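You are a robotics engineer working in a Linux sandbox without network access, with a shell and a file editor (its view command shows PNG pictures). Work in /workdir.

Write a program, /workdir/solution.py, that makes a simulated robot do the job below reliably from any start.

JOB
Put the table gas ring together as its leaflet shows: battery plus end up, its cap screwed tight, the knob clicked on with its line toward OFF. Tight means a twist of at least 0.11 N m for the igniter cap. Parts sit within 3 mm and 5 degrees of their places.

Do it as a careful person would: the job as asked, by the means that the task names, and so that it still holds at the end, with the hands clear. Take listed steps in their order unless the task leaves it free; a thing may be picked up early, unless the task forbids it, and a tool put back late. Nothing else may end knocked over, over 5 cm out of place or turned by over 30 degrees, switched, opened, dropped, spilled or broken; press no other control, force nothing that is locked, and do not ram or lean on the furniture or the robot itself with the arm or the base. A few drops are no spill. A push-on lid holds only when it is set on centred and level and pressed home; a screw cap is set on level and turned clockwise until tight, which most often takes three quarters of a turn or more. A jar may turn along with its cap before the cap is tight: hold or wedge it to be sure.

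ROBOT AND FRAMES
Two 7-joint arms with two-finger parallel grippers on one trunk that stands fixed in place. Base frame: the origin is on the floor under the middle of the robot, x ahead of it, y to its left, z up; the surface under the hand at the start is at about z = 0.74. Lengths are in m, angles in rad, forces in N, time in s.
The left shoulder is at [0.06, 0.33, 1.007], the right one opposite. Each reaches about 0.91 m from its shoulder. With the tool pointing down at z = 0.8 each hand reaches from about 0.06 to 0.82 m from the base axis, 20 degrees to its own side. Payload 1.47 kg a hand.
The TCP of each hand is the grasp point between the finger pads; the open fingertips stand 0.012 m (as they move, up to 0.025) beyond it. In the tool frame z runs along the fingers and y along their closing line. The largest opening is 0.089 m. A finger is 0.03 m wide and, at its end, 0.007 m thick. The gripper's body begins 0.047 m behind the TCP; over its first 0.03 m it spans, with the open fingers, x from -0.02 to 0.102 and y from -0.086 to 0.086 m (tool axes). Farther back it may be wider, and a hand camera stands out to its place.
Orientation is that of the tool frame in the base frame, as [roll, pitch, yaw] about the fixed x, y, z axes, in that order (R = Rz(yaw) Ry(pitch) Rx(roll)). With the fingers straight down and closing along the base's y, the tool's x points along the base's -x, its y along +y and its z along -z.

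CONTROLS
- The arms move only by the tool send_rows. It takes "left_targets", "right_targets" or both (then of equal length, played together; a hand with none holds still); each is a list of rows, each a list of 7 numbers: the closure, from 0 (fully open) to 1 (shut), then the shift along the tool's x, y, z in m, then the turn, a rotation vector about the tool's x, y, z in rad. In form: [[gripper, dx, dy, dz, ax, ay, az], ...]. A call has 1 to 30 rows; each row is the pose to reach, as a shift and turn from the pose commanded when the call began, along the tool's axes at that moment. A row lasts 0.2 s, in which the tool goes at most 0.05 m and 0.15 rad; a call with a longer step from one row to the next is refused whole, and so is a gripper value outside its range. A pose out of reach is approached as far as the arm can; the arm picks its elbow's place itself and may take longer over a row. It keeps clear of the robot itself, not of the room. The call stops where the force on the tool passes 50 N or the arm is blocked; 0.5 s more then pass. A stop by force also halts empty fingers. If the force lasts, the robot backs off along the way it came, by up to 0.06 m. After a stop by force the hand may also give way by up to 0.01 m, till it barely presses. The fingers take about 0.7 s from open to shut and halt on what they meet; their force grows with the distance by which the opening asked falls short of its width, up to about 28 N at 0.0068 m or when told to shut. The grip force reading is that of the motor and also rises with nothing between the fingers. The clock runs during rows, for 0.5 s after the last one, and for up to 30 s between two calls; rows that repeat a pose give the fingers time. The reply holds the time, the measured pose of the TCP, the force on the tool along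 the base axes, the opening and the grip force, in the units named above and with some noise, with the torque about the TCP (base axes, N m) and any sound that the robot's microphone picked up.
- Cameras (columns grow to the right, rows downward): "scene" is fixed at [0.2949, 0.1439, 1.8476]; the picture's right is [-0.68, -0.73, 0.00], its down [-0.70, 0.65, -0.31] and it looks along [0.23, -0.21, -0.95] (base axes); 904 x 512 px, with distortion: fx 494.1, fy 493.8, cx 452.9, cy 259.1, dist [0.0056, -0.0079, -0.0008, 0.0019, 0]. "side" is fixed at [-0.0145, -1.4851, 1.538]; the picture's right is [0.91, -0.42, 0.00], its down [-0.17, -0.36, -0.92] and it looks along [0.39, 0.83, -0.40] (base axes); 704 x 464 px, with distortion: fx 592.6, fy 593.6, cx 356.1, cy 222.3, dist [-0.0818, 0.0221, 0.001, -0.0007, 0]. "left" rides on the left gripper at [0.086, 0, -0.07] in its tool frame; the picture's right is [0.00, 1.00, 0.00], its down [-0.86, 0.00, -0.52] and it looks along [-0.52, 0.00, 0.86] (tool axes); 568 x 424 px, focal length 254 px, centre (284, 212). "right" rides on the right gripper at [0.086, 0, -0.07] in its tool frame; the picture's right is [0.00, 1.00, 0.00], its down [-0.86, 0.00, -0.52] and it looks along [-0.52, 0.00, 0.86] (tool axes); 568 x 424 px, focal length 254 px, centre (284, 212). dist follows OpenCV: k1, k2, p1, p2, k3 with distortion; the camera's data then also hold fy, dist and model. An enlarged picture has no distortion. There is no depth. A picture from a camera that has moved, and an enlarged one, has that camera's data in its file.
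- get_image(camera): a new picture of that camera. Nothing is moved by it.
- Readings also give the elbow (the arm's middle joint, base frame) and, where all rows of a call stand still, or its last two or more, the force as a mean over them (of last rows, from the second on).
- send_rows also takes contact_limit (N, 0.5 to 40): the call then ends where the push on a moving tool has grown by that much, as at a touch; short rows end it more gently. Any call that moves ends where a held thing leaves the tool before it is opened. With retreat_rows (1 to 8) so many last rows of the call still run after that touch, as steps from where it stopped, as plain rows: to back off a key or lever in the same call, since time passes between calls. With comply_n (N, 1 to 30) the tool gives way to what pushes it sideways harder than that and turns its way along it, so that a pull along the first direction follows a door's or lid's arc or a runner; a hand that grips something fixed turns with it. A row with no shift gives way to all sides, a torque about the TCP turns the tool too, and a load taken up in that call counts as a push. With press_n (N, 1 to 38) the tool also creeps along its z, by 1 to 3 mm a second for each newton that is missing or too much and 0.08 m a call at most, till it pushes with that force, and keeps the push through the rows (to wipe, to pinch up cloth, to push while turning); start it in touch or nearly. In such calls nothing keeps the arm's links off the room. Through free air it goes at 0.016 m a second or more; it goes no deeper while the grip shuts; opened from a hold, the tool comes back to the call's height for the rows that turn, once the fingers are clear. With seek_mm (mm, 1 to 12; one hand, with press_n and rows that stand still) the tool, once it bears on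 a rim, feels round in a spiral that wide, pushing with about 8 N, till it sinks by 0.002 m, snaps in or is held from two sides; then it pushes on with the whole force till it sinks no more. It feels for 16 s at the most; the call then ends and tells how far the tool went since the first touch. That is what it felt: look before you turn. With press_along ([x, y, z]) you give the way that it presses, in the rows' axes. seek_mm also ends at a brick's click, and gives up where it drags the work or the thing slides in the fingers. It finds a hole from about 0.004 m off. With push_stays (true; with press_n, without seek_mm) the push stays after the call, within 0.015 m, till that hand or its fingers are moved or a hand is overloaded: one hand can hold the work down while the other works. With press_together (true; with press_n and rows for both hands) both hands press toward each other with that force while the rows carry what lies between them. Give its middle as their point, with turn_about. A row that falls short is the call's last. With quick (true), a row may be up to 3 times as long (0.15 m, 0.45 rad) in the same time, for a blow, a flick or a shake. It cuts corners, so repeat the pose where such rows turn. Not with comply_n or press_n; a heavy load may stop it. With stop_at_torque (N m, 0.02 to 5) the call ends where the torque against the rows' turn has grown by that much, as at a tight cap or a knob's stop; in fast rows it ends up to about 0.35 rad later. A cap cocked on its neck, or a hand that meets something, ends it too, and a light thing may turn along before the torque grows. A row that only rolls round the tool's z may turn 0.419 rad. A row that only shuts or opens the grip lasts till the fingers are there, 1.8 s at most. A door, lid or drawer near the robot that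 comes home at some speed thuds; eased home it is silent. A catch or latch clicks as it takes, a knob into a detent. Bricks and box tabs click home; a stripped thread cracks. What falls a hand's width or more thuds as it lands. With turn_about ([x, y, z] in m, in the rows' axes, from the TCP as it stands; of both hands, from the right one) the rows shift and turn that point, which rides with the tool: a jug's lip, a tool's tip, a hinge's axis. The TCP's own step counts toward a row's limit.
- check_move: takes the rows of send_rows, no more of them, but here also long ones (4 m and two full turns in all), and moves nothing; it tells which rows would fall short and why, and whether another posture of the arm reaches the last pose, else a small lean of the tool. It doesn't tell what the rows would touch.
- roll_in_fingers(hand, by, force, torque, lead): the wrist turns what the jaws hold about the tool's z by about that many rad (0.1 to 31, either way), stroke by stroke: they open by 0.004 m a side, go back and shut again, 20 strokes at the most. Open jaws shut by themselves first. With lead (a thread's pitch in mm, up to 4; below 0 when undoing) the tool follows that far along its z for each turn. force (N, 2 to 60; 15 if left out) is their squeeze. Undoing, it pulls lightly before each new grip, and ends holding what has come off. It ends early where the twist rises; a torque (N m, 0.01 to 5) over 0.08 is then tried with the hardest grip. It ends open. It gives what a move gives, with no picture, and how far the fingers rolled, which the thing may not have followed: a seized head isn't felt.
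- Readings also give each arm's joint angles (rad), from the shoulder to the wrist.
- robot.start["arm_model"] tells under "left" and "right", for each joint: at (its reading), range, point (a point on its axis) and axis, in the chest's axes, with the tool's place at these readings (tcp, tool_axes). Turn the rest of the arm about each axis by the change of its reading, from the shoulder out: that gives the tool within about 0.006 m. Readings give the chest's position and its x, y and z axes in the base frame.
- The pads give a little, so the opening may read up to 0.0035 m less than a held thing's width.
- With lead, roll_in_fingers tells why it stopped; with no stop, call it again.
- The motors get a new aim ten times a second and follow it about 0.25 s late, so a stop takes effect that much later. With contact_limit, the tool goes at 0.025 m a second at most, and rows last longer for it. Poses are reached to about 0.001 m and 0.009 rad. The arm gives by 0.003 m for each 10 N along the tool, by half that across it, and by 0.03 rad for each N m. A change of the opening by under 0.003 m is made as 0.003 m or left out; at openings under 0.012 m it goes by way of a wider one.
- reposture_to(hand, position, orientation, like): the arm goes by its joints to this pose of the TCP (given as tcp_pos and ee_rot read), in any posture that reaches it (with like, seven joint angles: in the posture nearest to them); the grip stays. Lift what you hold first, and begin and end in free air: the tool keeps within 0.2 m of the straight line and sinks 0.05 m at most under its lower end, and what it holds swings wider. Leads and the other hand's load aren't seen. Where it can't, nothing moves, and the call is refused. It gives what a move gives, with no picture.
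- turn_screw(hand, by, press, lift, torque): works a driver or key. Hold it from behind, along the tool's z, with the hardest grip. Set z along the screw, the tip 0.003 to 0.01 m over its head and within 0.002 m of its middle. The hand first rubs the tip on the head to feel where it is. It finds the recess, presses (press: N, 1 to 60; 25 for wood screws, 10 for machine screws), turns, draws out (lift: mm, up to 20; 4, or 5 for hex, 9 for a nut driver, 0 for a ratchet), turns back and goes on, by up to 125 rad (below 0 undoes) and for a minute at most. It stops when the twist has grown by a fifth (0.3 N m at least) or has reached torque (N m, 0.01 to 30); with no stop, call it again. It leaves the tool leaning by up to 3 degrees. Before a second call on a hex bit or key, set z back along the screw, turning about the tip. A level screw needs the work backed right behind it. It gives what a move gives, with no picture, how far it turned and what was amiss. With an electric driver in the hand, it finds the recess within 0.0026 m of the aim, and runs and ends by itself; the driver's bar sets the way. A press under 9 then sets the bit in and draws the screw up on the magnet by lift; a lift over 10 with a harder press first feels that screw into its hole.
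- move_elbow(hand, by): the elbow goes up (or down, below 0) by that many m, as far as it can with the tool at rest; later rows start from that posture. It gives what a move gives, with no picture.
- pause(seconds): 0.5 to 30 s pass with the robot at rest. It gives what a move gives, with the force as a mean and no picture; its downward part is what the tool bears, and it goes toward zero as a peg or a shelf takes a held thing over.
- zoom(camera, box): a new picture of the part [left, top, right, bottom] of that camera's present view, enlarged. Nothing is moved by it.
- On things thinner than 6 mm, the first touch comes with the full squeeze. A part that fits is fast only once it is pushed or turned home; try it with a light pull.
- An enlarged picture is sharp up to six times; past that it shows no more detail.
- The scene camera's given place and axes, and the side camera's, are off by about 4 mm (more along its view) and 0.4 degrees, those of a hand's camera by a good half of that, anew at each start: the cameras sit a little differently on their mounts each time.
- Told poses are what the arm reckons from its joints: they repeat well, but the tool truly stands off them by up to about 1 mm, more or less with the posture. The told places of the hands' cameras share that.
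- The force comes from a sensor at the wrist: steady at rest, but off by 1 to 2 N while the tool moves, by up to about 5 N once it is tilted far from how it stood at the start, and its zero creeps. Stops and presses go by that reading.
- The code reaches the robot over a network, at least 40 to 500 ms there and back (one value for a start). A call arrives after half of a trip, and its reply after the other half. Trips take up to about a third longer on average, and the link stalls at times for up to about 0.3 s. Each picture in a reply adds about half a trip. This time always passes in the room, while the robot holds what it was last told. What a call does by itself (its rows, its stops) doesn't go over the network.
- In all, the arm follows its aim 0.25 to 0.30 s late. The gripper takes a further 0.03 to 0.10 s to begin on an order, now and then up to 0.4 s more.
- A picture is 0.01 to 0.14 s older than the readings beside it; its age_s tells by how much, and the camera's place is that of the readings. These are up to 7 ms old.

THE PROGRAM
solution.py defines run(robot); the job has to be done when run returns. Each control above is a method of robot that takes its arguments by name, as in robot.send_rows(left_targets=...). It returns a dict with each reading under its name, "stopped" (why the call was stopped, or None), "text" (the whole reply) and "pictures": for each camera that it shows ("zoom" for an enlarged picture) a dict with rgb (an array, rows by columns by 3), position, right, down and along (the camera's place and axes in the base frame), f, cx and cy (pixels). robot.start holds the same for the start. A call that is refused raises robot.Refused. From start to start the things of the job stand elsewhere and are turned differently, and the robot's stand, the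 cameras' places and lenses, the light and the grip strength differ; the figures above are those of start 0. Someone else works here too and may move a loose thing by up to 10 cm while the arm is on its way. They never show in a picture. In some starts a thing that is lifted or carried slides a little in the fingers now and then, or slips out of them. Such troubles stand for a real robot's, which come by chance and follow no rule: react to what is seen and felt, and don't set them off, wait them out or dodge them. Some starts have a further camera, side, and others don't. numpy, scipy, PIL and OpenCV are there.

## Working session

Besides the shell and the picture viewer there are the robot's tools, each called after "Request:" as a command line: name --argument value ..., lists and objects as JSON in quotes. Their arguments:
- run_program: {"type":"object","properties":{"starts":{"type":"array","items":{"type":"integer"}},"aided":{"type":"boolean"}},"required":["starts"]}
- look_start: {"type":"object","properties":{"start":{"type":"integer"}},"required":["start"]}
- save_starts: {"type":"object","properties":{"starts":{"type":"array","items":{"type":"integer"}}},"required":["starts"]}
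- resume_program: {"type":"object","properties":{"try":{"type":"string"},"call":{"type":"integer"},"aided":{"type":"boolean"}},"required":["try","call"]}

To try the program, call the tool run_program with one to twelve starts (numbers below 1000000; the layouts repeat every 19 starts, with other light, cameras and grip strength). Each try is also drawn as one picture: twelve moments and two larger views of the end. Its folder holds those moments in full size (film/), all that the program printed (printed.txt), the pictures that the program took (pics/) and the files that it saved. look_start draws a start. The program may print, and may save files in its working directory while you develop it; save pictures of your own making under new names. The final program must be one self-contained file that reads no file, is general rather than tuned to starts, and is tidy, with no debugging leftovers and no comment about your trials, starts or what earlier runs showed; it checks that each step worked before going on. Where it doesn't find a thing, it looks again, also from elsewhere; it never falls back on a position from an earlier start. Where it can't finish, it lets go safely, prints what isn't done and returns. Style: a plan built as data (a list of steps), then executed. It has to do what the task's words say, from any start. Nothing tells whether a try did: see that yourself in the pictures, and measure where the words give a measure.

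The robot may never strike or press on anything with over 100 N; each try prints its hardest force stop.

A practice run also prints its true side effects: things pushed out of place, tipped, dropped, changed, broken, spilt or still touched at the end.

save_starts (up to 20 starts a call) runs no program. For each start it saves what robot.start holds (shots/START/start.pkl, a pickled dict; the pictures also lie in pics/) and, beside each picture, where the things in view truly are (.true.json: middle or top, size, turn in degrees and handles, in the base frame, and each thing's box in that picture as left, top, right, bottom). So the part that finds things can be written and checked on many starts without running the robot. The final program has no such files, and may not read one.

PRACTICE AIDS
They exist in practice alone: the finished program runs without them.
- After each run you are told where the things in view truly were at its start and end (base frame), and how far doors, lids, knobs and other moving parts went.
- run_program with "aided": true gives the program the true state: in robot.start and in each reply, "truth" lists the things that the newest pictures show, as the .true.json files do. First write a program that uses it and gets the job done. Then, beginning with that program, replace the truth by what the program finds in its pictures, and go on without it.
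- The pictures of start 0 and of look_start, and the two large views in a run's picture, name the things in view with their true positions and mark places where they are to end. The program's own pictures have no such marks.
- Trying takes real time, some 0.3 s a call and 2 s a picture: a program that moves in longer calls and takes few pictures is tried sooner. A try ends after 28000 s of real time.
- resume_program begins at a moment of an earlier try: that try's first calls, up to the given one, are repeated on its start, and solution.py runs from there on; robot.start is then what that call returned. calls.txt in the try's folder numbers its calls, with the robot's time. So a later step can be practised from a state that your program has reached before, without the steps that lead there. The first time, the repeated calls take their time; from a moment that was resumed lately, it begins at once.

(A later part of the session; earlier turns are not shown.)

Request:
run_program --starts '[2,0]' --aided true

```text
start 2: the program ran to its end; ended at 305 s after 171 calls; force stops 0; side effects: pot support is still touched; picture: runs/010_start2/film.png
truly, at the start (base frame, m): drip pan middle [0.629, 0.279, 0.748], turned 88.0 degrees; burner body middle [0.484, -0.362, 0.758], turned 94.0 degrees; brass flame ring middle [0.571, -0.356, 0.747], turned 176.0 degrees; black burner cap middle [0.393, -0.427, 0.747], turned -72.0 degrees; small brass crown middle [0.526, -0.2, 0.751], turned 106.0 degrees; wind shield ring middle [0.442, 0.304, 0.76], turned 51.0 degrees; pot support middle [0.661, -0.204, 0.789], turned 4.0 degrees; pot support middle [0.665, -0.256, 0.789], turned 4.0 degrees; pot support middle [0.668, -0.308, 0.789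], turned 4.0 degrees; pot support middle [0.672, -0.36, 0.789], turned 4.0 degrees; battery middle [0.59, -0.248, 0.765], turned 55.0 degrees; igniter cap middle [0.454, -0.21, 0.755], turned 100.0 degrees; gas knob middle [0.476, -0.291, 0.754], turned 3.0 degrees; pump head middle [0.436, -0.535, 0.751], turned -90.0 degrees; wooden cell stand middle [0.415, -0.04, 0.75], turned -90.0 degrees; soap pump middle [0.655, -0.53, 0.824], turned -90.0 degrees
truly, at the end (base frame, m): drip pan middle [0.581, 0.04, 0.804], turned 42.0 degrees; burner body middle [0.581, 0.04, 0.819], turned -143.0 degrees; brass flame ring middle [0.581, 0.04, 0.838], turned -167.0 degrees; black burner cap middle [0.581, 0.04, 0.847], turned 34.0 degrees; small brass crown middle [0.582, 0.04, 0.856], turned 108.0 degrees; wind shield ring middle [0.582, 0.041, 0.819], turned 82.0 degrees; pot support middle [0.661, -0.204, 0.789], turned 4.0 degrees; pot support middle [0.665, -0.256, 0.789], turned 4.0 degrees; pot support middle [0.626, 0.084, 0.857], turned 45.0 degrees; pot support middle [0.672, -0.36, 0.789], turned 4.0 degrees; battery middle [0.59, -0.248, 0.765], turned 55.0 degrees; igniter cap middle [0.454, -0.21, 0.755], turned 100.0 degrees; gas knob middle [0.476, -0.291, 0.754], turned 3.0 degrees; table gas ring middle [0.591, 0.01, 0.784], turned -90.0 degrees; gas ring leaflet middle [0.889, 0.045, 0.873], turned -98.0 degrees; wooden cell stand middle [0.415, -0.04, 0.75], turned -90.0 degrees
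TROUBLE the pot support met something over its seat
missing [] pot support t 305.0 299

start 0: the program ran to its end; ended at 461 s after 272 calls; force stops 0; side effects: igniter cap is still touched; picture: runs/010_start0/film.png
truly, at the start (base frame, m): drip pan middle [0.674, 0.287, 0.748], turned -119.0 degrees; burner body middle [0.626, -0.274, 0.758], turned 4.0 degrees; brass flame ring middle [0.57, -0.183, 0.747], turned 82.0 degrees; black burner cap middle [0.502, -0.346, 0.747], turned -84.0 degrees; small brass crown middle [0.836, -0.347, 0.751], turned 23.0 degrees; wind shield ring middle [0.478, 0.303, 0.76], turned -15.0 degrees; pot support middle [0.725, -0.184, 0.789], turned -3.0 degrees; pot support middle [0.722, -0.236, 0.789], turned -3.0 degrees; pot support middle [0.72, -0.288, 0.789], turned -3.0 degrees; pot support middle [0.717, -0.34, 0.789], turned -3.0 degrees; battery middle [0.46, -0.25, 0.765], turned 121.0 degrees; igniter cap middle [0.524, 0.191, 0.755], turned -109.0 degrees; gas knob middle [0.444, -0.145, 0.754], turned -164.0 degrees; wooden cell stand middle [0.465, -0.04, 0.75], turned -90.0 degrees; pump head middle [0.486, -0.535, 0.751], turned -90.0 degrees; table gas ring middle [0.641, 0.01, 0.784], turned -90.0 degrees
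truly, at the end (base frame, m): drip pan middle [0.63, 0.04, 0.804], turned -164.0 degrees; burner body middle [0.63, 0.041, 0.819], turned 66.0 degrees; brass flame ring middle [0.631, 0.041, 0.838], turned 67.0 degrees; black burner cap middle [0.631, 0.042, 0.847], turned -112.0 degrees; small brass crown middle [0.631, 0.043, 0.856], turned 55.0 degrees; wind shield ring middle [0.63, 0.04, 0.819], turned 32.0 degrees; pot support middle [0.691, 0.102, 0.823], turned 45.0 degrees; pot support middle [0.681, -0.011, 0.835], turned -45.0 degrees; pot support middle [0.578, -0.011, 0.835], turned -135.0 degrees; pot support middle [0.579, 0.092, 0.835], turned 135.0 degrees; battery middle [0.682, -0.094, 0.821], turned 120.0 degrees; igniter cap middle [0.523, 0.191, 0.84], turned -109.0 degrees; gas knob middle [0.444, -0.145, 0.754], turned -164.0 degrees; table gas ring middle [0.641, 0.01, 0.784], turned -90.0 degrees; wooden cell stand middle [0.465, -0.04, 0.75], turned -90.0 degrees; pump head middle [0.486, -0.535, 0.751], turned -90.0 degrees
TROUBLE the left arm refused: it found no way there; nothing moved
missing [] igniter cap t 460.9 487
```

```bash
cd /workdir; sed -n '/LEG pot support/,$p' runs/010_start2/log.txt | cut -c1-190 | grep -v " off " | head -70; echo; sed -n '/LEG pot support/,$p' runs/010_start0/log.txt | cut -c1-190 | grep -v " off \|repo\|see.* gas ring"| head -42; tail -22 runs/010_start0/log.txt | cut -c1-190
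```

```text
[252] LEG pot support right 1.2 tilt 17 final [652. 112. 793.] 1 s
[255]   #145 repo r [608.  -87.1 889.5] F [-0.2  0.7  0.3] g 12.7  
[257]   #146 repo r [ 631.6 -160.8  884.7] F [-0.5  0.9  0.1] g 12.7  
[258]   #147 repo r [ 654.4 -234.2  880.6] F [-0.3  0.6  0.5] g 12.7  
[260]   #148 repo r [ 677.6 -308.2  875.4] F [-0.4  0.5  0.6] g 12.7  
[261]   #149 send r [ 677.6 -308.1  875.3] F [-0.5  0.5  0.4] g 22.0  
[261]      see97 pot support 0.61 105 moved [ 1.3  0.2 -0.2  0.  -0.   1.1] at [ 669.2 -308.4  787.7] ERR [ 1.2 -0.4 -1.3] tilt 3/2.5
[261]      see98 pot support 0.77 155 moved [ 0.7  0.2 -0.1  0.  -0.   0.3] at [ 662.  -204.7  787.8] ERR [ 1.  -0.7 -1.2] tilt 3/2.6
[261]      see99 pot support 0.42 120 moved [-0.2  0.9 -0.   0.  -0.   1.3] at [ 664.5 -256.5  787.6] ERR [-0.5 -0.5 -1.4] tilt 3/2.6
[261]      see100 pot support 0.56 133 moved [ 0.6  0.1 -0.1 -0.  -0.   0.8] at [ 672.9 -360.4  787.5] ERR [ 0.9 -0.4 -1.5] tilt 3/3.4
[261]      see101 knob 0.78 47 moved [-0.4  0.2  0.   0.  -0.  -1.1] at [ 475.3 -290.4  753.6] ERR [-0.7  0.6 -0.4] tilt 0/0.0
[262]   #151 send r [ 678.7 -307.5  875.5] F [-0.3  0.6  0.4] g 22.0  
[265]   #152 send r [ 678.9 -307.9  830.1] F [-0.4  0.3  0.4] g 22.0 {'contact_limit': 5.0} 
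[266]   #153 send r [ 679.  -307.9  829.9] F [-0.3  0.2  0.3] g 8.1  
[268]   #154 send r [ 677.8 -307.3  854.7] F [-0.3  0.4 -0.6] g 8.1  
[269]   #155 send r [ 677.3 -308.4  874.8] F [-0.4  0.4 -0.9] g 8.1  
[269]      see103 pot support 0.57 143 moved [ 0.6  0.1 -0.4  0.2 -0.7  0. ] at [ 667.4 -309.2  831.4] ERR [ 0.4 -0.2 -2.6] tilt 3/0.0
[269]      see104 pot support 0.53 145 moved [ 8.2  0.2  6.4  0.1 -3.9 -0. ] at [ 672.8 -309.   836.5] ERR [ 5.8 -0.   2.5] tilt 3/4.0
[271]   #157 repo r [ 677.6 -307.1  919.2] F [ 0.1  0.3 -0.6] g 8.1  
[272]   #158 repo r [ 669.5 -204.7  922.3] F [-0.1  0.3 -0.6] g 8.1  
[274]   #159 repo r [ 661.2 -104.9  925.6] F [-0.3  0.2 -0.7] g 8.1  
[276]   #160 repo r [651.8  -1.3 927.1] F [-0.1  0.5 -0.4] g 8.1  
[277]   #161 repo r [643.  100.7 928.6] F [-0.2  0.6 -1.1] g 8.1  
[277]      see105 pot support 0.7 68 moved [-0.3 -0.2 -0.1 -0.   0.  -0.1] at [633.2  90.7 887.2] ERR [-0.8 -0.3 -2.8] tilt 1/0.0
[277]      see106 pot support 0.59 74 moved [12.9 11.1  6.3  6.8 -7.7 -0.6] at [641.1  97.7 888.3] ERR [ 7.1  6.7 -1.7] tilt 1/6.0
[277]      see107 gas ring 0.65 414 moved [ 0.4 -0.3 -0.2 -0.2 -0.4  0.1] at [580.1  10.2 783.2] ERR [-10.9   0.2  -0.8] tilt 0/0.9
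[280]   #163 send r [642.1 101.7 901.7] F [ 0.   0.3 -0.2] g 8.1 {'contact_limit': 5.0} 
[280]      see108 pot support 0.59 60 moved [ 0.2  0.2 -0.5  0.2 -0.2  0. ] at [632.5  91.7 857.8] ERR [-0.5 -0.3 -3.2] tilt 1/0.0
[280]      see109 pot support 0.75 77 moved [11.7  7.2  9.6  2.5 -5.3 -0.3] at [640.3  97.2 865.3] ERR [7.3 5.2 4.3] tilt 1/0.0
[280]      see110 gas ring 0.59 391 moved [ 0.9  0.1 -0.3  0.1 -0.3  0. ] at [580.7  10.3 782.8] ERR [-10.3   0.3  -1.2] tilt 0/0.6
[282]   #165 send r [637.9  97.1 896.1] F [-0.6  0.7  1.1] g 8.1 {'contact_limit': 5.0} 
[282]      see111 pot support 0.42 65 moved [-0.2  0.7 -0.1  0.3  0.   0.1] at [632.8  92.2 860.1] ERR [7.8 6.2 3.1] tilt 6/0.0
[282]      see112 pot support 0.48 58 moved [ 8.3  8.4  1.   5.8 -5.6 -0.4] at [637.3  96.4 857.1] ERR [12.3 10.4  0.1] tilt 6/0.0
[282]      see113 gas ring 0.59 420 moved [-0.3  0.3 -0.1  0.  -0.   0. ] at [580.4  10.6 782.7] ERR [-10.6   0.6  -1.3] tilt 0/0.6
[284]   #167 send r [638.4  97.6 896. ] F [0.2 0.3 1.4] g 8.1 {'contact_limit': 5.0} stopped in row 3 (right hand): TOUCH; the commanded pose now lies on the row's line, as far along as the 
[284]      lacking 26.4
[302]   #168 send r [641.2  98.4 894.9] F [-0.4  2.1  6.4] g 8.1 {'press_n': 8, 'seek_mm': 3} 
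[302]      TEXT ['time: 301.8', "right joints allow a turn about the tool's z of: [3.491, -3.142]", 'the right tool went since the first touch: [0.003, 0.0008, -0.001]']
[302]      lacking 25.4
[302]      lacking 25.4
[303]   #169 send r [641.6  98.  894.9] F [-1.5  1.4  7. ] g 8.1  
[303]      see114 pot support 0.45 55 moved [-0.5 -0.2  0.6  0.3 -0.1  0.1] at [635.9  92.7 859.5] ERR [6.9 4.7 4.5] tilt 3/0.0
[303]      see115 pot support 0.6 85 moved [ 6.2  2.9  3.2  1.7 -4.  -0.2] at [639.8  94.9 860.1] ERR [10.8  6.9  5.1] tilt 3/0.0
[303]      see116 gas ring 0.59 406 moved [ 0.1 -0.   0.2 -0.1 -0.  -0.1] at [580.4  10.6 782.9] ERR [-10.6   0.6  -1.1] tilt 0/0.6
[305]   #171 send r [640.2  95.6 896.1] F [-1.   0.3  1.7] g 8.1 {'contact_limit': 5.0} stopped in row 2 (right hand): TOUCH; the commanded pose now lies on the row's line, as far along as t
[305] TROUBLE the pot support met something over its seat

[271] LEG pot support right 1.9 tilt 17 final [702. 112. 792.] 1 s
[286]   #161 send r [ 733.2 -186.4  875.6] F [-0.2  0.1 -0.1] g 21.6  
[286]      see96 pot support 0.57 102 moved [ 2.   0.3 -0.1 -0.  -0.  -0. ] at [ 725.4 -184.9  787.7] ERR [ 0.4 -0.9 -1.3] tilt 3/2.7
[286]      see97 pot support 0.41 125 moved [ 1.7  0.1 -0.1 -0.  -0.  -0.2] at [ 722.7 -237.   787.6] ERR [ 0.7 -1.  -1.4] tilt 3/2.6
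[286]      see98 pot support 0.49 155 moved [ 2.3 -0.  -0.1 -0.  -0.   0.4] at [ 720.7 -288.6  787.9] ERR [ 0.7 -0.6 -1.1] tilt 3/2.6
[286]      see99 pot support 0.8 174 moved [ 2.2 -0.4 -0.2 -0.  -0.  -0.7] at [ 717.9 -340.4  788. ] ERR [ 0.9 -0.4 -1. ] tilt 3/2.6
[287]   #163 send r [ 734.4 -186.3  875.4] F [ 0.   0.1 -0.2] g 21.6  
[290]   #164 send r [ 734.3 -186.5  830.1] F [-0.2  0.   0. ] g 21.6 {'contact_limit': 5.0} 
[291]   #165 send r [ 734.5 -186.2  830.4] F [-0.1  0.5 -0.2] g 7.9  
[293]   #166 send r [ 733.6 -185.8  854.6] F [-0.1  0.2 -1. ] g 7.9  
[294]   #167 send r [ 733.4 -185.6  875.7] F [-0.1  0.  -1.1] g 7.9  
[294]      see100 pot support 0.54 143 moved [ 1.   0.4 -0.8  0.3 -0.6  0.3] at [ 723.8 -185.3  831.4] ERR [-0.2 -0.3 -2.6] tilt 3/0.0
[294]      see101 pot support 0.56 141 moved [ 0.7  0.5 -1.2  0.4 -0.5  0.3] at [ 723.6 -185.2  831.1] ERR [-0.4 -0.2 -2.9] tilt 3/0.0
[297]      see102 pot support 0.52 73 moved [ 0.3 -0.3 -0.2 -0.2 -0.3 -0.2] at [682.8  92.1 885.6] ERR [-2.2 -1.9  8.6] tilt 6/0.0
[297]      see103 pot support 0.73 82 moved [ 5.2  3.7 -9.3  3.9 -5.   0.1] at [684.6  93.2 873.4] ERR [-0.4 -0.8 -3.6] tilt 6/0.0
[300]   #171 send r [691.1 101.3 928.1] F [-0.1  0.1 -1.1] g 7.9 {'contact_limit': 5.0} 
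[300]      see105 pot support 0.49 83 moved [ 0.5 -0.1 -0.3 -0.1 -0.3 -0. ] at [684.2  92.8 871.8] ERR [ 0.2 -1.2 -4.2] tilt 5/0.0
[300]      see106 pot support 0.58 89 moved [-2.3 -2.7  4.1 -1.1  0.6 -0.3] at [681.9  91.  876.8] ERR [-2.1 -3.   0.8] tilt 5/0.0
[301]   #173 send r [690.7 101.1 930.8] F [-0.1  0.3 -1.2] g 7.9 {'contact_limit': 5.0} 
[301]      see108 pot support 0.65 62 moved [-0.8 -0.3 -0.2 -0.1  0.4  0.1] at [682.7  92.8 874.4] ERR [-1.3 -1.2 -3.6] tilt 6/0.0
[301]      see109 pot support 0.64 70 moved [ 0.1  1.   6.4  1.4 -0.8 -0.4] at [682.6  93.4 880. ] ERR [-1.4 -0.6  2. ] tilt 6/0.0
[303]   #175 send r [691.1 100.4 932.8] F [-0.3  0.3 -1.3] g 7.9 {'contact_limit': 5.0} 
[303]      see111 pot support 0.63 61 moved [ 0.  -0.  -0.3 -0.   0.  -0. ] at [683.3  92.7 875.6] ERR [-0.7 -1.3 -4.4] tilt 6/0.0
[303]      see112 pot support 0.66 71 moved [-0.2 -0.6 -1.6 -0.1 -0.2 -0.1] at [683.   92.1 874.2] ERR [-1.  -1.9 -5.8] tilt 6/0.0
[306]   #177 send r [692.5 102.2 906.8] F [-0.2  0.2 -1.2] g 7.9 {'contact_limit': 5.0} 
[306]      lacking 15.2
[325]   #178 send r [696.2 108.9 883.6] F [-0.2  0.5  0.1] g 7.9 {'press_n': 8, 'seek_mm': 3} stopped in row 3 (right hand): it sank and bears again, or is held from two sides
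[325]      TEXT ['time: 325.1', "right joints allow a turn about the tool's z of: [3.316, -3.142]", 'the right tool went since the first touch: [0.0028, 0.0065, -0.0199]', 'stopped in row 3 
[325]      lacking -6.7
[326]   #179 send r [696.2 108.8 883.5] F [-0.2  0.3 -0.1] g 17.5  
[328]   #180 send r [696.2 109.  933.6] F [-0.3  0.7  0. ] g 17.5  
[328]      see115 pot support 0.54 104 moved [ 0.1  0.3 -1.  -0.8  0.7  0. ] at [683.7  94.2 833.2] ERR [-7.3 -7.8 10.2] tilt 25/0.0
[328]      see116 pot support 0.55 105 moved [-2.7 -2.9 -3.1  0.6 -0.9 -0.1] at [679.7  90.1 830.1] ERR [-11.3 -11.9   7.1] tilt 25/0.0
[328] LEG pot support right 1.2 tilt 17 final [702. -30. 793.] 1 s
[333]   #183 send r [ 731.  -237.4  875.3] F [-0.1  0.2 -0.2] g 21.6  
[333]      see117 pot support 0.54 102 moved [ 1.6  0.4 -0.1  0.  -0.   0.2] at [ 722.5 -236.9  787.6] ERR [ 0.5  0.1 -1.4] tilt 3/2.6
[333]      see118 pot support 0.43 128 moved [ 1.7 -0.2 -0.1 -0.  -0.   0.1] at [ 720.1 -288.7  787.9] ERR [ 0.1  0.3 -1.1] tilt 3/2.6
[333]      see119 pot support 0.75 158 moved [ 2.  -0.3 -0.2 -0.  -0.  -0.3] at [ 717.6 -340.4  788.1] ERR [ 0.6 -0.4 -0.9] tilt 3/2.6
[334]   #185 send r [ 732.3 -237.5  875.3] F [-0.3  0.4  0. ] g 21.6  
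[336]   #186 send r [ 731.6 -236.8  830.2] F [-0.2  0.5 -0.1] g 21.6 {'contact_limit': 5.0} 
[338]   #187 send r [ 732.7 -237.5  830.5] F [0.4 0.5 0.3] g 7.9  
[339]   #188 send r [ 730.5 -237.   854.9] F [-0.4  0.2 -1.7] g 7.9  
[442]   #259 repo r [ 489.8 -272.4 1018.1] F [-0.8  0.2 -0.1] g 22.8  
[443]   #260 repo r [ 395.  -361.8 1074. ] F [ 0.   0.3 -0.1] g 22.8  
[444]   #261 repo r [ 299.9 -450.5 1129.7] F [ 0.   0.3 -0.2] g 22.8  
[447]   #262 repo l [406.6 237.2 990.7] F [ 0.6  0.5 -0.3] g 12.7  
[450]   #263 repo l [513.7 193.8 852.8] F [ 0.5 -0.4  0.4] g 12.7  
[451]   #264 send l [513.6 193.9 852.7] F [ 0.4 -0.3  0.3] g 43.9  
[451]         off [ 0.5 -0.   0.3  0.2  0.1 -0. ]
[451]      see175 igniter cap 0.81 112 moved [ 0.8  0.3 -0.1  0.   0.  -0.1] at [525.3 190.4 754.7] ERR [ 1.3 -0.6 -0.3] tilt 89/90.0
[452]   #266 send l [513.6 193.9 852.7] F [ 0.5 -0.4  0.3] g 43.9  
[452]         off [-0.3 -0.4  0.3  0.2  0.1  0.1]
[456]   #267 send l [514.  194.2 766.8] F [ 1.  -0.4  0.3] g 43.9 {'contact_limit': 5.0} 
[456]         off [ 0.1 -0.1 -0.5  0.2  0.1  0.1]
[458]   #268 send l [514.  194.4 766.7] F [ 0.8 -0.3  0.4] g 30.7  
[458]         off [ 0.1  0.1 -0.6  0.2  0.1  0.1]
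[459]   #269 send l [513.6 194.6 792.5] F [ 0.8 -0.1 -0.1] g 30.7  
[459]         off [-0.3  0.3  0.2  0.2  0.1  0.2]
[461]   #270 send l [513.7 194.5 852.4] F [0.8 0.  0. ] g 30.7  
[461]         off [-0.2  0.2  0.   0.1  0.   0.1]
[461]      see176 igniter cap 0.48 175 moved [ 0.  -0.   0.4  0.   0.2 -0.2] at [524.5 190.1 839.5] ERR [ 1.5 -0.9 -0.5] tilt 89/89.7
[461]      see177 igniter cap 0.48 173 moved [-0.1 -0.   0.8  0.1  0.4 -0.2] at [524.4 190.2 840.1] ERR [ 1.4 -0.8  0.1] tilt 89/89.4
[461] REFUSED reposture_to it found no way there; nothing moved
[461] TROUBLE the left arm refused: it found no way there; nothing moved
```

```bash
cd /workdir; ls dev tmp | head -100; wc -l dev/*.py
```

```text
dev:
10_geom.py
15_parts.py
16_kinds.py
17_gripper.py
20_see.py
22_survey.py
30_chain.py
32_hand.py
34_room.py
40_bench.py
50_work.py
55_choose.py
60_handle.py
build.py
cam.py
dv.py
e1.py
e2.py
e3.py
e4.py
e5.py
fake.py
fitdev.py
kin0.py
lib0.py
log.py
mont.py
rv.py
sv.py
t1.py
t2.py
tr.py

tmp:
a.py
b.py
bench0.pkl
bench11.pkl
bench13.pkl
bench16.pkl
bench2.pkl
bench4.pkl
c.py
col.py
lay.png
m.png
m0.png
m1.png
m2.png
m3.png
stove.pkl
   147 dev/10_geom.py
    49 dev/15_parts.py
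    32 dev/16_kinds.py
    38 dev/17_gripper.py
   238 dev/20_see.py
   126 dev/22_survey.py
    81 dev/30_chain.py
    78 dev/32_hand.py
   171 dev/34_room.py
   146 dev/40_bench.py
    85 dev/50_work.py
   108 dev/55_choose.py
   188 dev/60_handle.py
     3 dev/build.py
    22 dev/cam.py
    17 dev/dv.py
    17 dev/e1.py
    39 dev/e2.py
    42 dev/e3.py
    46 dev/e4.py
    34 dev/e5.py
    10 dev/fake.py
    61 dev/fitdev.py
    22 dev/kin0.py
    47 dev/lib0.py
    61 dev/log.py
    15 dev/mont.py
    17 dev/rv.py
    20 dev/sv.py
     5 dev/t1.py
    14 dev/t2.py
    15 dev/tr.py
  1994 total
```

```bash
cd /workdir; cat dev/10_geom.py dev/15_parts.py dev/16_kinds.py dev/17_gripper.py
```

```text
"""Puts a table gas ring together with two arms, guided by the hand cameras."""
from collections import namedtuple
from functools import lru_cache

import cv2
import numpy as np
from scipy.spatial import cKDTree
from scipy.spatial.transform import Rotation

MM = 0.001
X_AXIS, Y_AXIS, UP = np.eye(3)


# ---------------------------------------------------------------- poses

def unit(v):
    return v / np.maximum(np.linalg.norm(v, axis=-1, keepdims=True), 1e-12)


def turn(vector):
    """The rotation matrix of a rotation vector."""
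    return cv2.Rodrigues(np.asarray(vector, float))[0]


def turn_vector(matrix):
    return Rotation.from_matrix(matrix).as_rotvec()


def pose(position=(0, 0, 0), axes=None):
    result = np.eye(4)
    result[:3, 3] = position
    if axes is not None:
        result[:3, :3] = axes
    return result


def inverse(at):
    return pose(-at[:3, :3].T @ at[:3, 3], at[:3, :3].T)


def carry(at, points):
    return np.asarray(points) @ at[:3, :3].T + at[:3, 3]


def shifted(at, by):
    return pose(at[:3, 3] + by, at[:3, :3])


def twisted(at, twist):
    """The pose shifted by twist[:3] and turned about its own origin by twist[3:], in outer axes."""
    return pose(at[:3, 3] + twist[:3], turn(twist[3:]) @ at[:3, :3])


def twist_between(a, b):
    return np.r_[b[:3, 3] - a[:3, 3], turn_vector(b[:3, :3] @ a[:3, :3].T)]


def heading(vector):
    return float(np.arctan2(vector[1], vector[0]))


def wrap(angle):
    return (angle + np.pi) % (2 * np.pi) - np.pi


# ---------------------------------------------------------------- shapes

ANY, BLACK, STEEL, SHINY, BRASS, BLUE, WHITE, RED, WOOD, TABLE = range(10)
Solid = namedtuple("Solid", "points faces paint")


def lathe(profile, paint, at=(0, 0), sides=40):
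    """A solid of revolution; the profile (radius, height in mm) runs anticlockwise."""
    angle = np.arange(sides) * 2 * np.pi / sides
    points = [(at[0] + r * np.cos(a), at[1] + r * np.sin(a), z) for r, z in profile for a in angle]
    paints = np.broadcast_to(paint, len(profile))
    faces, painted = [], []
    for i in range(len(profile)):
        j = (i + 1) % len(profile)
        for k in range(sides):
            a, b, c, d = i * sides + k, i * sides + (k + 1) % sides, j * sides + (k + 1) % sides, j * sides + k
            faces += [(a, b, c), (a, c, d)]
            painted += [paints[i]] * 2
    return Solid(np.array(points) * MM, np.array(faces), np.array(painted))


def loft(lower, upper, paint, top_paint=None):
    """A solid between two convex outlines (mm), anticlockwise as seen from the upper one."""
    n = len(lower)
    faces = [(0, k + 1, k) for k in range(1, n - 1)] + [(n, n + k, n + k + 1) for k in range(1, n - 1)]
    for k in range(n):
        faces += [(k, (k + 1) % n, n + (k + 1) % n), (k, n + (k + 1) % n, n + k)]
    painted = np.full(len(faces), paint)
    painted[n - 2:2 * n - 4] = top_paint or paint
    return Solid(np.vstack([lower, upper]) * MM, np.array(faces), painted)


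def box(x, y, z, paint, top_paint=None):
    corners = [(x[0], y[0]), (x[1], y[0]), (x[1], y[1]), (x[0], y[1])]
    return loft([(a, b, z[0]) for a, b in corners], [(a, b, z[1]) for a, b in corners], paint, top_paint)


def plate(outline, thickness, paint):
    """A convex outline in the x-z plane (mm, anticlockwise with z up), thickened along y."""
    half = thickness / 2
    return loft([(x, half, z) for x, z in outline], [(x, -half, z) for x, z in outline], paint)


def placed(solid, at):
    return solid._replace(points=carry(at, solid.points))


class Shape:
    """A triangle mesh that knows its edges."""

    def __init__(self, *solids):
        starts = np.cumsum([0] + [len(s.points) for s in solids])
        points = np.vstack([s.points for s in solids])
        faces = np.vstack([s.faces + start for s, start in zip(solids, starts)])
        paint = np.concatenate([s.paint for s in solids])
        corners = points[faces]
        normal = np.cross(corners[:, 1] - corners[:, 0], corners[:, 2] - corners[:, 0])
        area = np.linalg.norm(normal, axis=1) / 2
        keep = area > 1e-12
        self.points, self.faces, self.paint = points, faces[keep], paint[keep]
        self.normal, self.area, self.corners = unit(normal[keep]), area[keep], corners[keep]
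        owners = {}
        for index, face in enumerate(self.faces):
            for k in range(3):
                owners.setdefault(tuple(sorted((face[k], face[k - 1]))), []).append(index)
        table = np.array([(*ends, *pair) for ends, pair in owners.items() if len(pair) == 2])
        bend = np.sum(self.normal[table[:, 2]] * self.normal[table[:, 3]], axis=1)
        two_paints = self.paint[table[:, 2]] != self.paint[table[:, 3]]
        keep = (bend < 0.9999) | two_paints
        self.edges, self.sides = table[keep, :2], table[keep, 2:]
        self.crease = ((bend < 0.85) | two_paints)[keep]
        self.middle = (points.min(axis=0) + points.max(axis=0)) / 2
        self.radius = np.linalg.norm(points - self.middle, axis=1).max()

    def scatter(self, count):
        """Points spread evenly over the surface, with the face of each."""
        k = np.arange(count)
        face = np.searchsorted(np.cumsum(self.area), (k + 0.5) / count * self.area.sum())
        a, b = (k * 0.7548777) % 1, (k * 0.5698403) % 1
        a, b = np.where(a + b > 1, 1 - a, a), np.where(a + b > 1, 1 - b, b)
        c = self.corners[face]
        return c[:, 0] + a[:, None] * (c[:, 1] - c[:, 0]) + b[:, None] * (c[:, 2] - c[:, 0]), face


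# ---------------------------------------------------------------- the kit (sizes in mm)

PLATE_Z, SOCKET_TOP, SOCKET_RING = 55, 73, 101
TUBE_AT, SHAFT_AT = (52, -134), (-52, -134)
SOCKETS = [pose(axes=turn(UP * np.radians(a))) @ pose((SOCKET_RING * MM, 0, PLATE_Z * MM)) for a in (45, 135, 225, 315)]


def socket(at, length, width, height, paint):
    """Four chamfered walls round a pot support's foot."""
    walls = [(7.35, length / 2, width), (4.35, width / 2, 14.7)] * 2
    return [placed(plate([(i, 0), (o, 0), (o, height), (i + 1.5, height), (i, height - 1.5)], span, paint),
                   at @ pose(axes=turn(UP * k * np.pi / 2))) for k, (i, o, span) in enumerate(walls)]


STOVE = Shape(
    box((-95.8, 95.8), (-160.8, 100.8), (0, PLATE_Z), RED, STEEL),
    lathe([(0, 55), (23.5, 55), (23.5, 56.5), (22, 58), (0, 58)], STEEL),
    lathe([(0, 58), (9.9, 58), (9.9, 74), (8, 77), (0, 77)], BRASS, sides=24),
    lathe([(7.6, 55), (11.45, 55), (11.45, 86), (10.1, 88), (9.3, 88), (7.6, 85.5)], BLACK, TUBE_AT, 24),
    lathe([(0, 55), (8, 55), (8, 56.2), (0, 56.2)], BLACK, SHAFT_AT, 24),
    lathe([(0, 56.2), (4, 56.2), (4, 67.2), (3, 69), (0, 69)], BRASS, SHAFT_AT, 16),
    *[wall for at in SOCKETS for wall in socket(at, 22.6, 16.6, SOCKET_TOP - PLATE_Z, BLACK)])
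BODY = Shape(lathe([(12, 0), (20.9, 0), (20.9, 19.6), (29, 19.6), (29, 29.8), (16.9, 29.8), (16.9, 34.8), (15.4, 36.8),
                    (0, 36.8), (0, 20), (10.5, 20), (10.5, 2)],
                   [STEEL, SHINY, SHINY, SHINY, STEEL, STEEL, STEEL, STEEL, STEEL, ANY, ANY, STEEL]))
FLAME_RING = Shape(lathe([(18.9, 0), (29, 0), (29, 15), (18.9, 15), (17.5, 13.5), (17.5, 1.5)], BRASS))
BURNER_CAP = Shape(lathe([(8.4, 0), (15.6, 0), (17, 1.6), (17, 6), (28.5, 6), (28.5, 13.5), (26.6, 15), (10, 15),
                          (8.4, 13.2)], BLACK))
CROWN = Shape(lathe([(0, 0), (7, 0), (7.9, 1), (7.9, 10.1), (13.4, 10.1), (13.4, 19), (10.3, 22), (0, 22)], BRASS,
                    sides=32))
SUPPORT = Shape(plate([(-6, 0), (6, 0), (7, 1), (7, 72), (1, 80), (-7, 80), (-7, 1)], 8, BLACK),
                plate([(-7, 56.5), (-7, 80), (-59, 80), (-59.8, 78), (-59.8, 71.5)], 8, BLACK))
PAN = Shape(lathe([(24.3, 0), (77, 0), (80, 17), (76.8, 17), (73.9, 2.8), (54, 2.8), (54, 5.5), (52.2, 7.7), (51.1, 7.7),
                   (51.1, 2.8), (24.3, 2.8)], STEEL, sides=56))
SHIELD = Shape(lathe([(54.7, 0), (58, 0), (58, 40), (54.7, 40)], SHINY, sides=56))
BATTERY = Shape(lathe([(0, 0), (7.1, 0), (7.1, 34.3), (7.1, 48.4), (2.8, 48.4), (2.8, 49.9), (0, 49.9)],
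                      [STEEL, BLUE, BRASS, STEEL, STEEL, STEEL, STEEL], sides=24))
IGNITER_CAP = Shape(lathe([(12, 0), (15.2, 0), (15.2, 35.6), (12.9, 37.5), (8.5, 37.5), (8.5, 40.6), (0, 40.6), (0, 32),
                           (12, 32)], [BLACK] * 4 + [BRASS] * 2 + [BLACK] * 3, sides=32))
KNOB = Shape(lathe([(4.3, 0), (18.8, 0), (18.8, 13), (0, 13), (0, 12), (4.3, 12)], BLACK),
             loft([(-17.6, -6, 13), (17.6, -6, 13), (17.6, 6, 13), (-17.6, 6, 13)],
                  [(-17.4, -5.8, 26.8), (17.4, -5.8, 26.8), (17.4, 5.8, 26.8), (-17.4, 5.8, 26.8)], BLACK),
             box((3.1, 16.1), (-1.35, 1.35), (26.8, 27.6), WHITE))
CELL_STAND = Shape(box((-22, 22), (-25, 25), (0, 4.6), SHINY), lathe([(8, 4.6), (14, 4.6), (14, 20), (8, 20)], SHINY))
SLOTS = [pose((23 * MM, y * MM, 9.5 * MM)) for y in (78, 26, -26, -78)]
BLOCK = Shape(box((-44.5, 44.5), (-105, 105), (0, 9.5), WOOD),
              *[wall for at in SLOTS for wall in socket(at, 22.6, 16.6, 18, WOOD)])

# A pinch: the plane midway between the pads (its y is their closing line), the points in it that they should cover,
# the width between them, and the height on the part below which they may not reach when it is in its seat.
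Pinch = namedtuple("Pinch", "frame points width floor cost")
# A kind of part: `entry` is how far above its seat it first meets it, `ups` are the sides on which it can lie.
Kind = namedtuple("Kind", "shape round seats entry pinches ups lean", defaults=[1.1])


def pinch(width, xs, zs, floor, frame=np.eye(4), cost=0.0):
    points = [(x, z) for x in np.linspace(*xs, 5) for z in np.linspace(*zs, 7)]
    return Pinch(frame, np.unique(points, axis=0) * MM, width * MM, floor * MM, cost)


def seat(height, at=(0, 0)):
    return [pose(np.r_[at, height] * MM)]


QUARTER = pose(axes=turn(UP * np.pi / 2))
PAN_WALL = pose((0, 75.4 * MM, 0), turn(X_AXIS * np.radians(-10.3)))
KINDS = {
    "drip pan": Kind(PAN, True, seat(55.4), 4, [pinch(4, (0, 0), (4, 16), 4.8, PAN_WALL)], [UP, -UP]),
    "burner body": Kind(BODY, True, seat(60.5), 17, [pinch(58, (0, 0), (20, 29.5), 8)], [UP, -UP, unit([19.6, 0, 8.1])]),
    "flame ring": Kind(FLAME_RING, True, seat(90.4), 7, [pinch(58, (0, 0), (1, 14.5), 2)], [UP, X_AXIS]),
    "black cap": Kind(BURNER_CAP, True, seat(99.5), 6, [pinch(57, (0, 0), (6, 13.5), 7.6)], [UP, -UP]),
    "crown": Kind(CROWN, True, seat(104.5), 10, [pinch(26.8, (0, 0), (10.5, 19), 11.7)], [UP, -UP, unit([9.1, 0, 5.5])]),
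    "wind shield": Kind(SHIELD, True, seat(58.4), 5, [pinch(4, (0, 0), (25, 39), 10, pose((0, 56 * MM, 0)))], [UP, X_AXIS]),
    "pot support": Kind(SUPPORT, False, SOCKETS, 18, [pinch(8, (-24, 0), (65, 78), 25)], [Y_AXIS, -Y_AXIS]),
    "battery": Kind(BATTERY, True, seat(55, TUBE_AT), 33, [pinch(14.2, (0, 0), (37, 48), 35)], [UP, -UP, X_AXIS]),
    "igniter cap": Kind(IGNITER_CAP, True, seat(78, TUBE_AT), 10, [pinch(30.4, (0, 0), (16, 33), 2)], [X_AXIS, UP, -UP], 0.1),
    "knob": Kind(KNOB, False, seat(56.2, SHAFT_AT), 13,
                 [pinch(12, (-10, 10), (18, 26), 16.5), pinch(37.6, (0, 0), (2, 12), 2, QUARTER, 1.5)], [UP, X_AXIS, -X_AXIS], 0.6),
}


# ---------------------------------------------------------------- the gripper (tool frame, mm)

WIDEST, PAD_HALF = 0.089, 0.015
PAD_ROUNDING = np.array([1.3, 0, -0.5]) * MM  # what the pads' rounded edges take off their apparent place
CAMERA = pose((0.086, 0, -0.07), np.transpose([(0, 1, 0), (-0.856, 0, -0.5171), (-0.5171, 0, 0.856)]))


def fingertip(gap):
    """How far the fingertips stand beyond the TCP; they swing on 55 mm links."""
    return np.sqrt(0.055 ** 2 - (gap / 2 - 0.00894) ** 2) - 0.03004


def finger_pair(outline, width, paint):
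    """Two mirrored plates with this outline in the y-z plane."""
    return [placed(plate(outline, width, paint), pose(axes=turn(UP * side * np.pi / 2))) for side in (1, -1)]


def pads(gap):
    y, z = gap / 2 / MM, fingertip(gap) / MM
    return finger_pair([(y, z - 40), (y + 7, z - 40), (y + 7, z), (y, z)], 30, BLACK)


def linkage(gap):
    y, z = gap / 2 / MM, fingertip(gap) / MM
    wing = 52 + 0.72 * y
    return (finger_pair([(y + 6, z - 42), (y + 14.5, z - 42), (y + 14.5, z - 10), (y + 6, z - 10)], 16, BLACK)
            + finger_pair([(y + 1, z - 58), (y + 20, z - 58), (y + 20, z - 40), (y + 1, z - 40)], 24, BLACK)
            + finger_pair([(10, -85), (wing - 10, -90), (wing, -80), (wing, z - 65), (y + 20, z - 48), (y + 1, z - 48)], 24,
                          BLACK))


@lru_cache(maxsize=64)
def gripper(gap):
    return Shape(*pads(gap), *linkage(gap), box((-27, 27), (-52, 52), (-90, -47), ANY),
                 box((-37, 37), (-52, 52), (-150, -90), ANY), box((-56, -30), (-18, 18), (-114, -72), ANY),
                 box((73, 110), (-15, 15), (-103, -62), ANY), box((30, 73), (-6, 6), (-120, -82), ANY))
```

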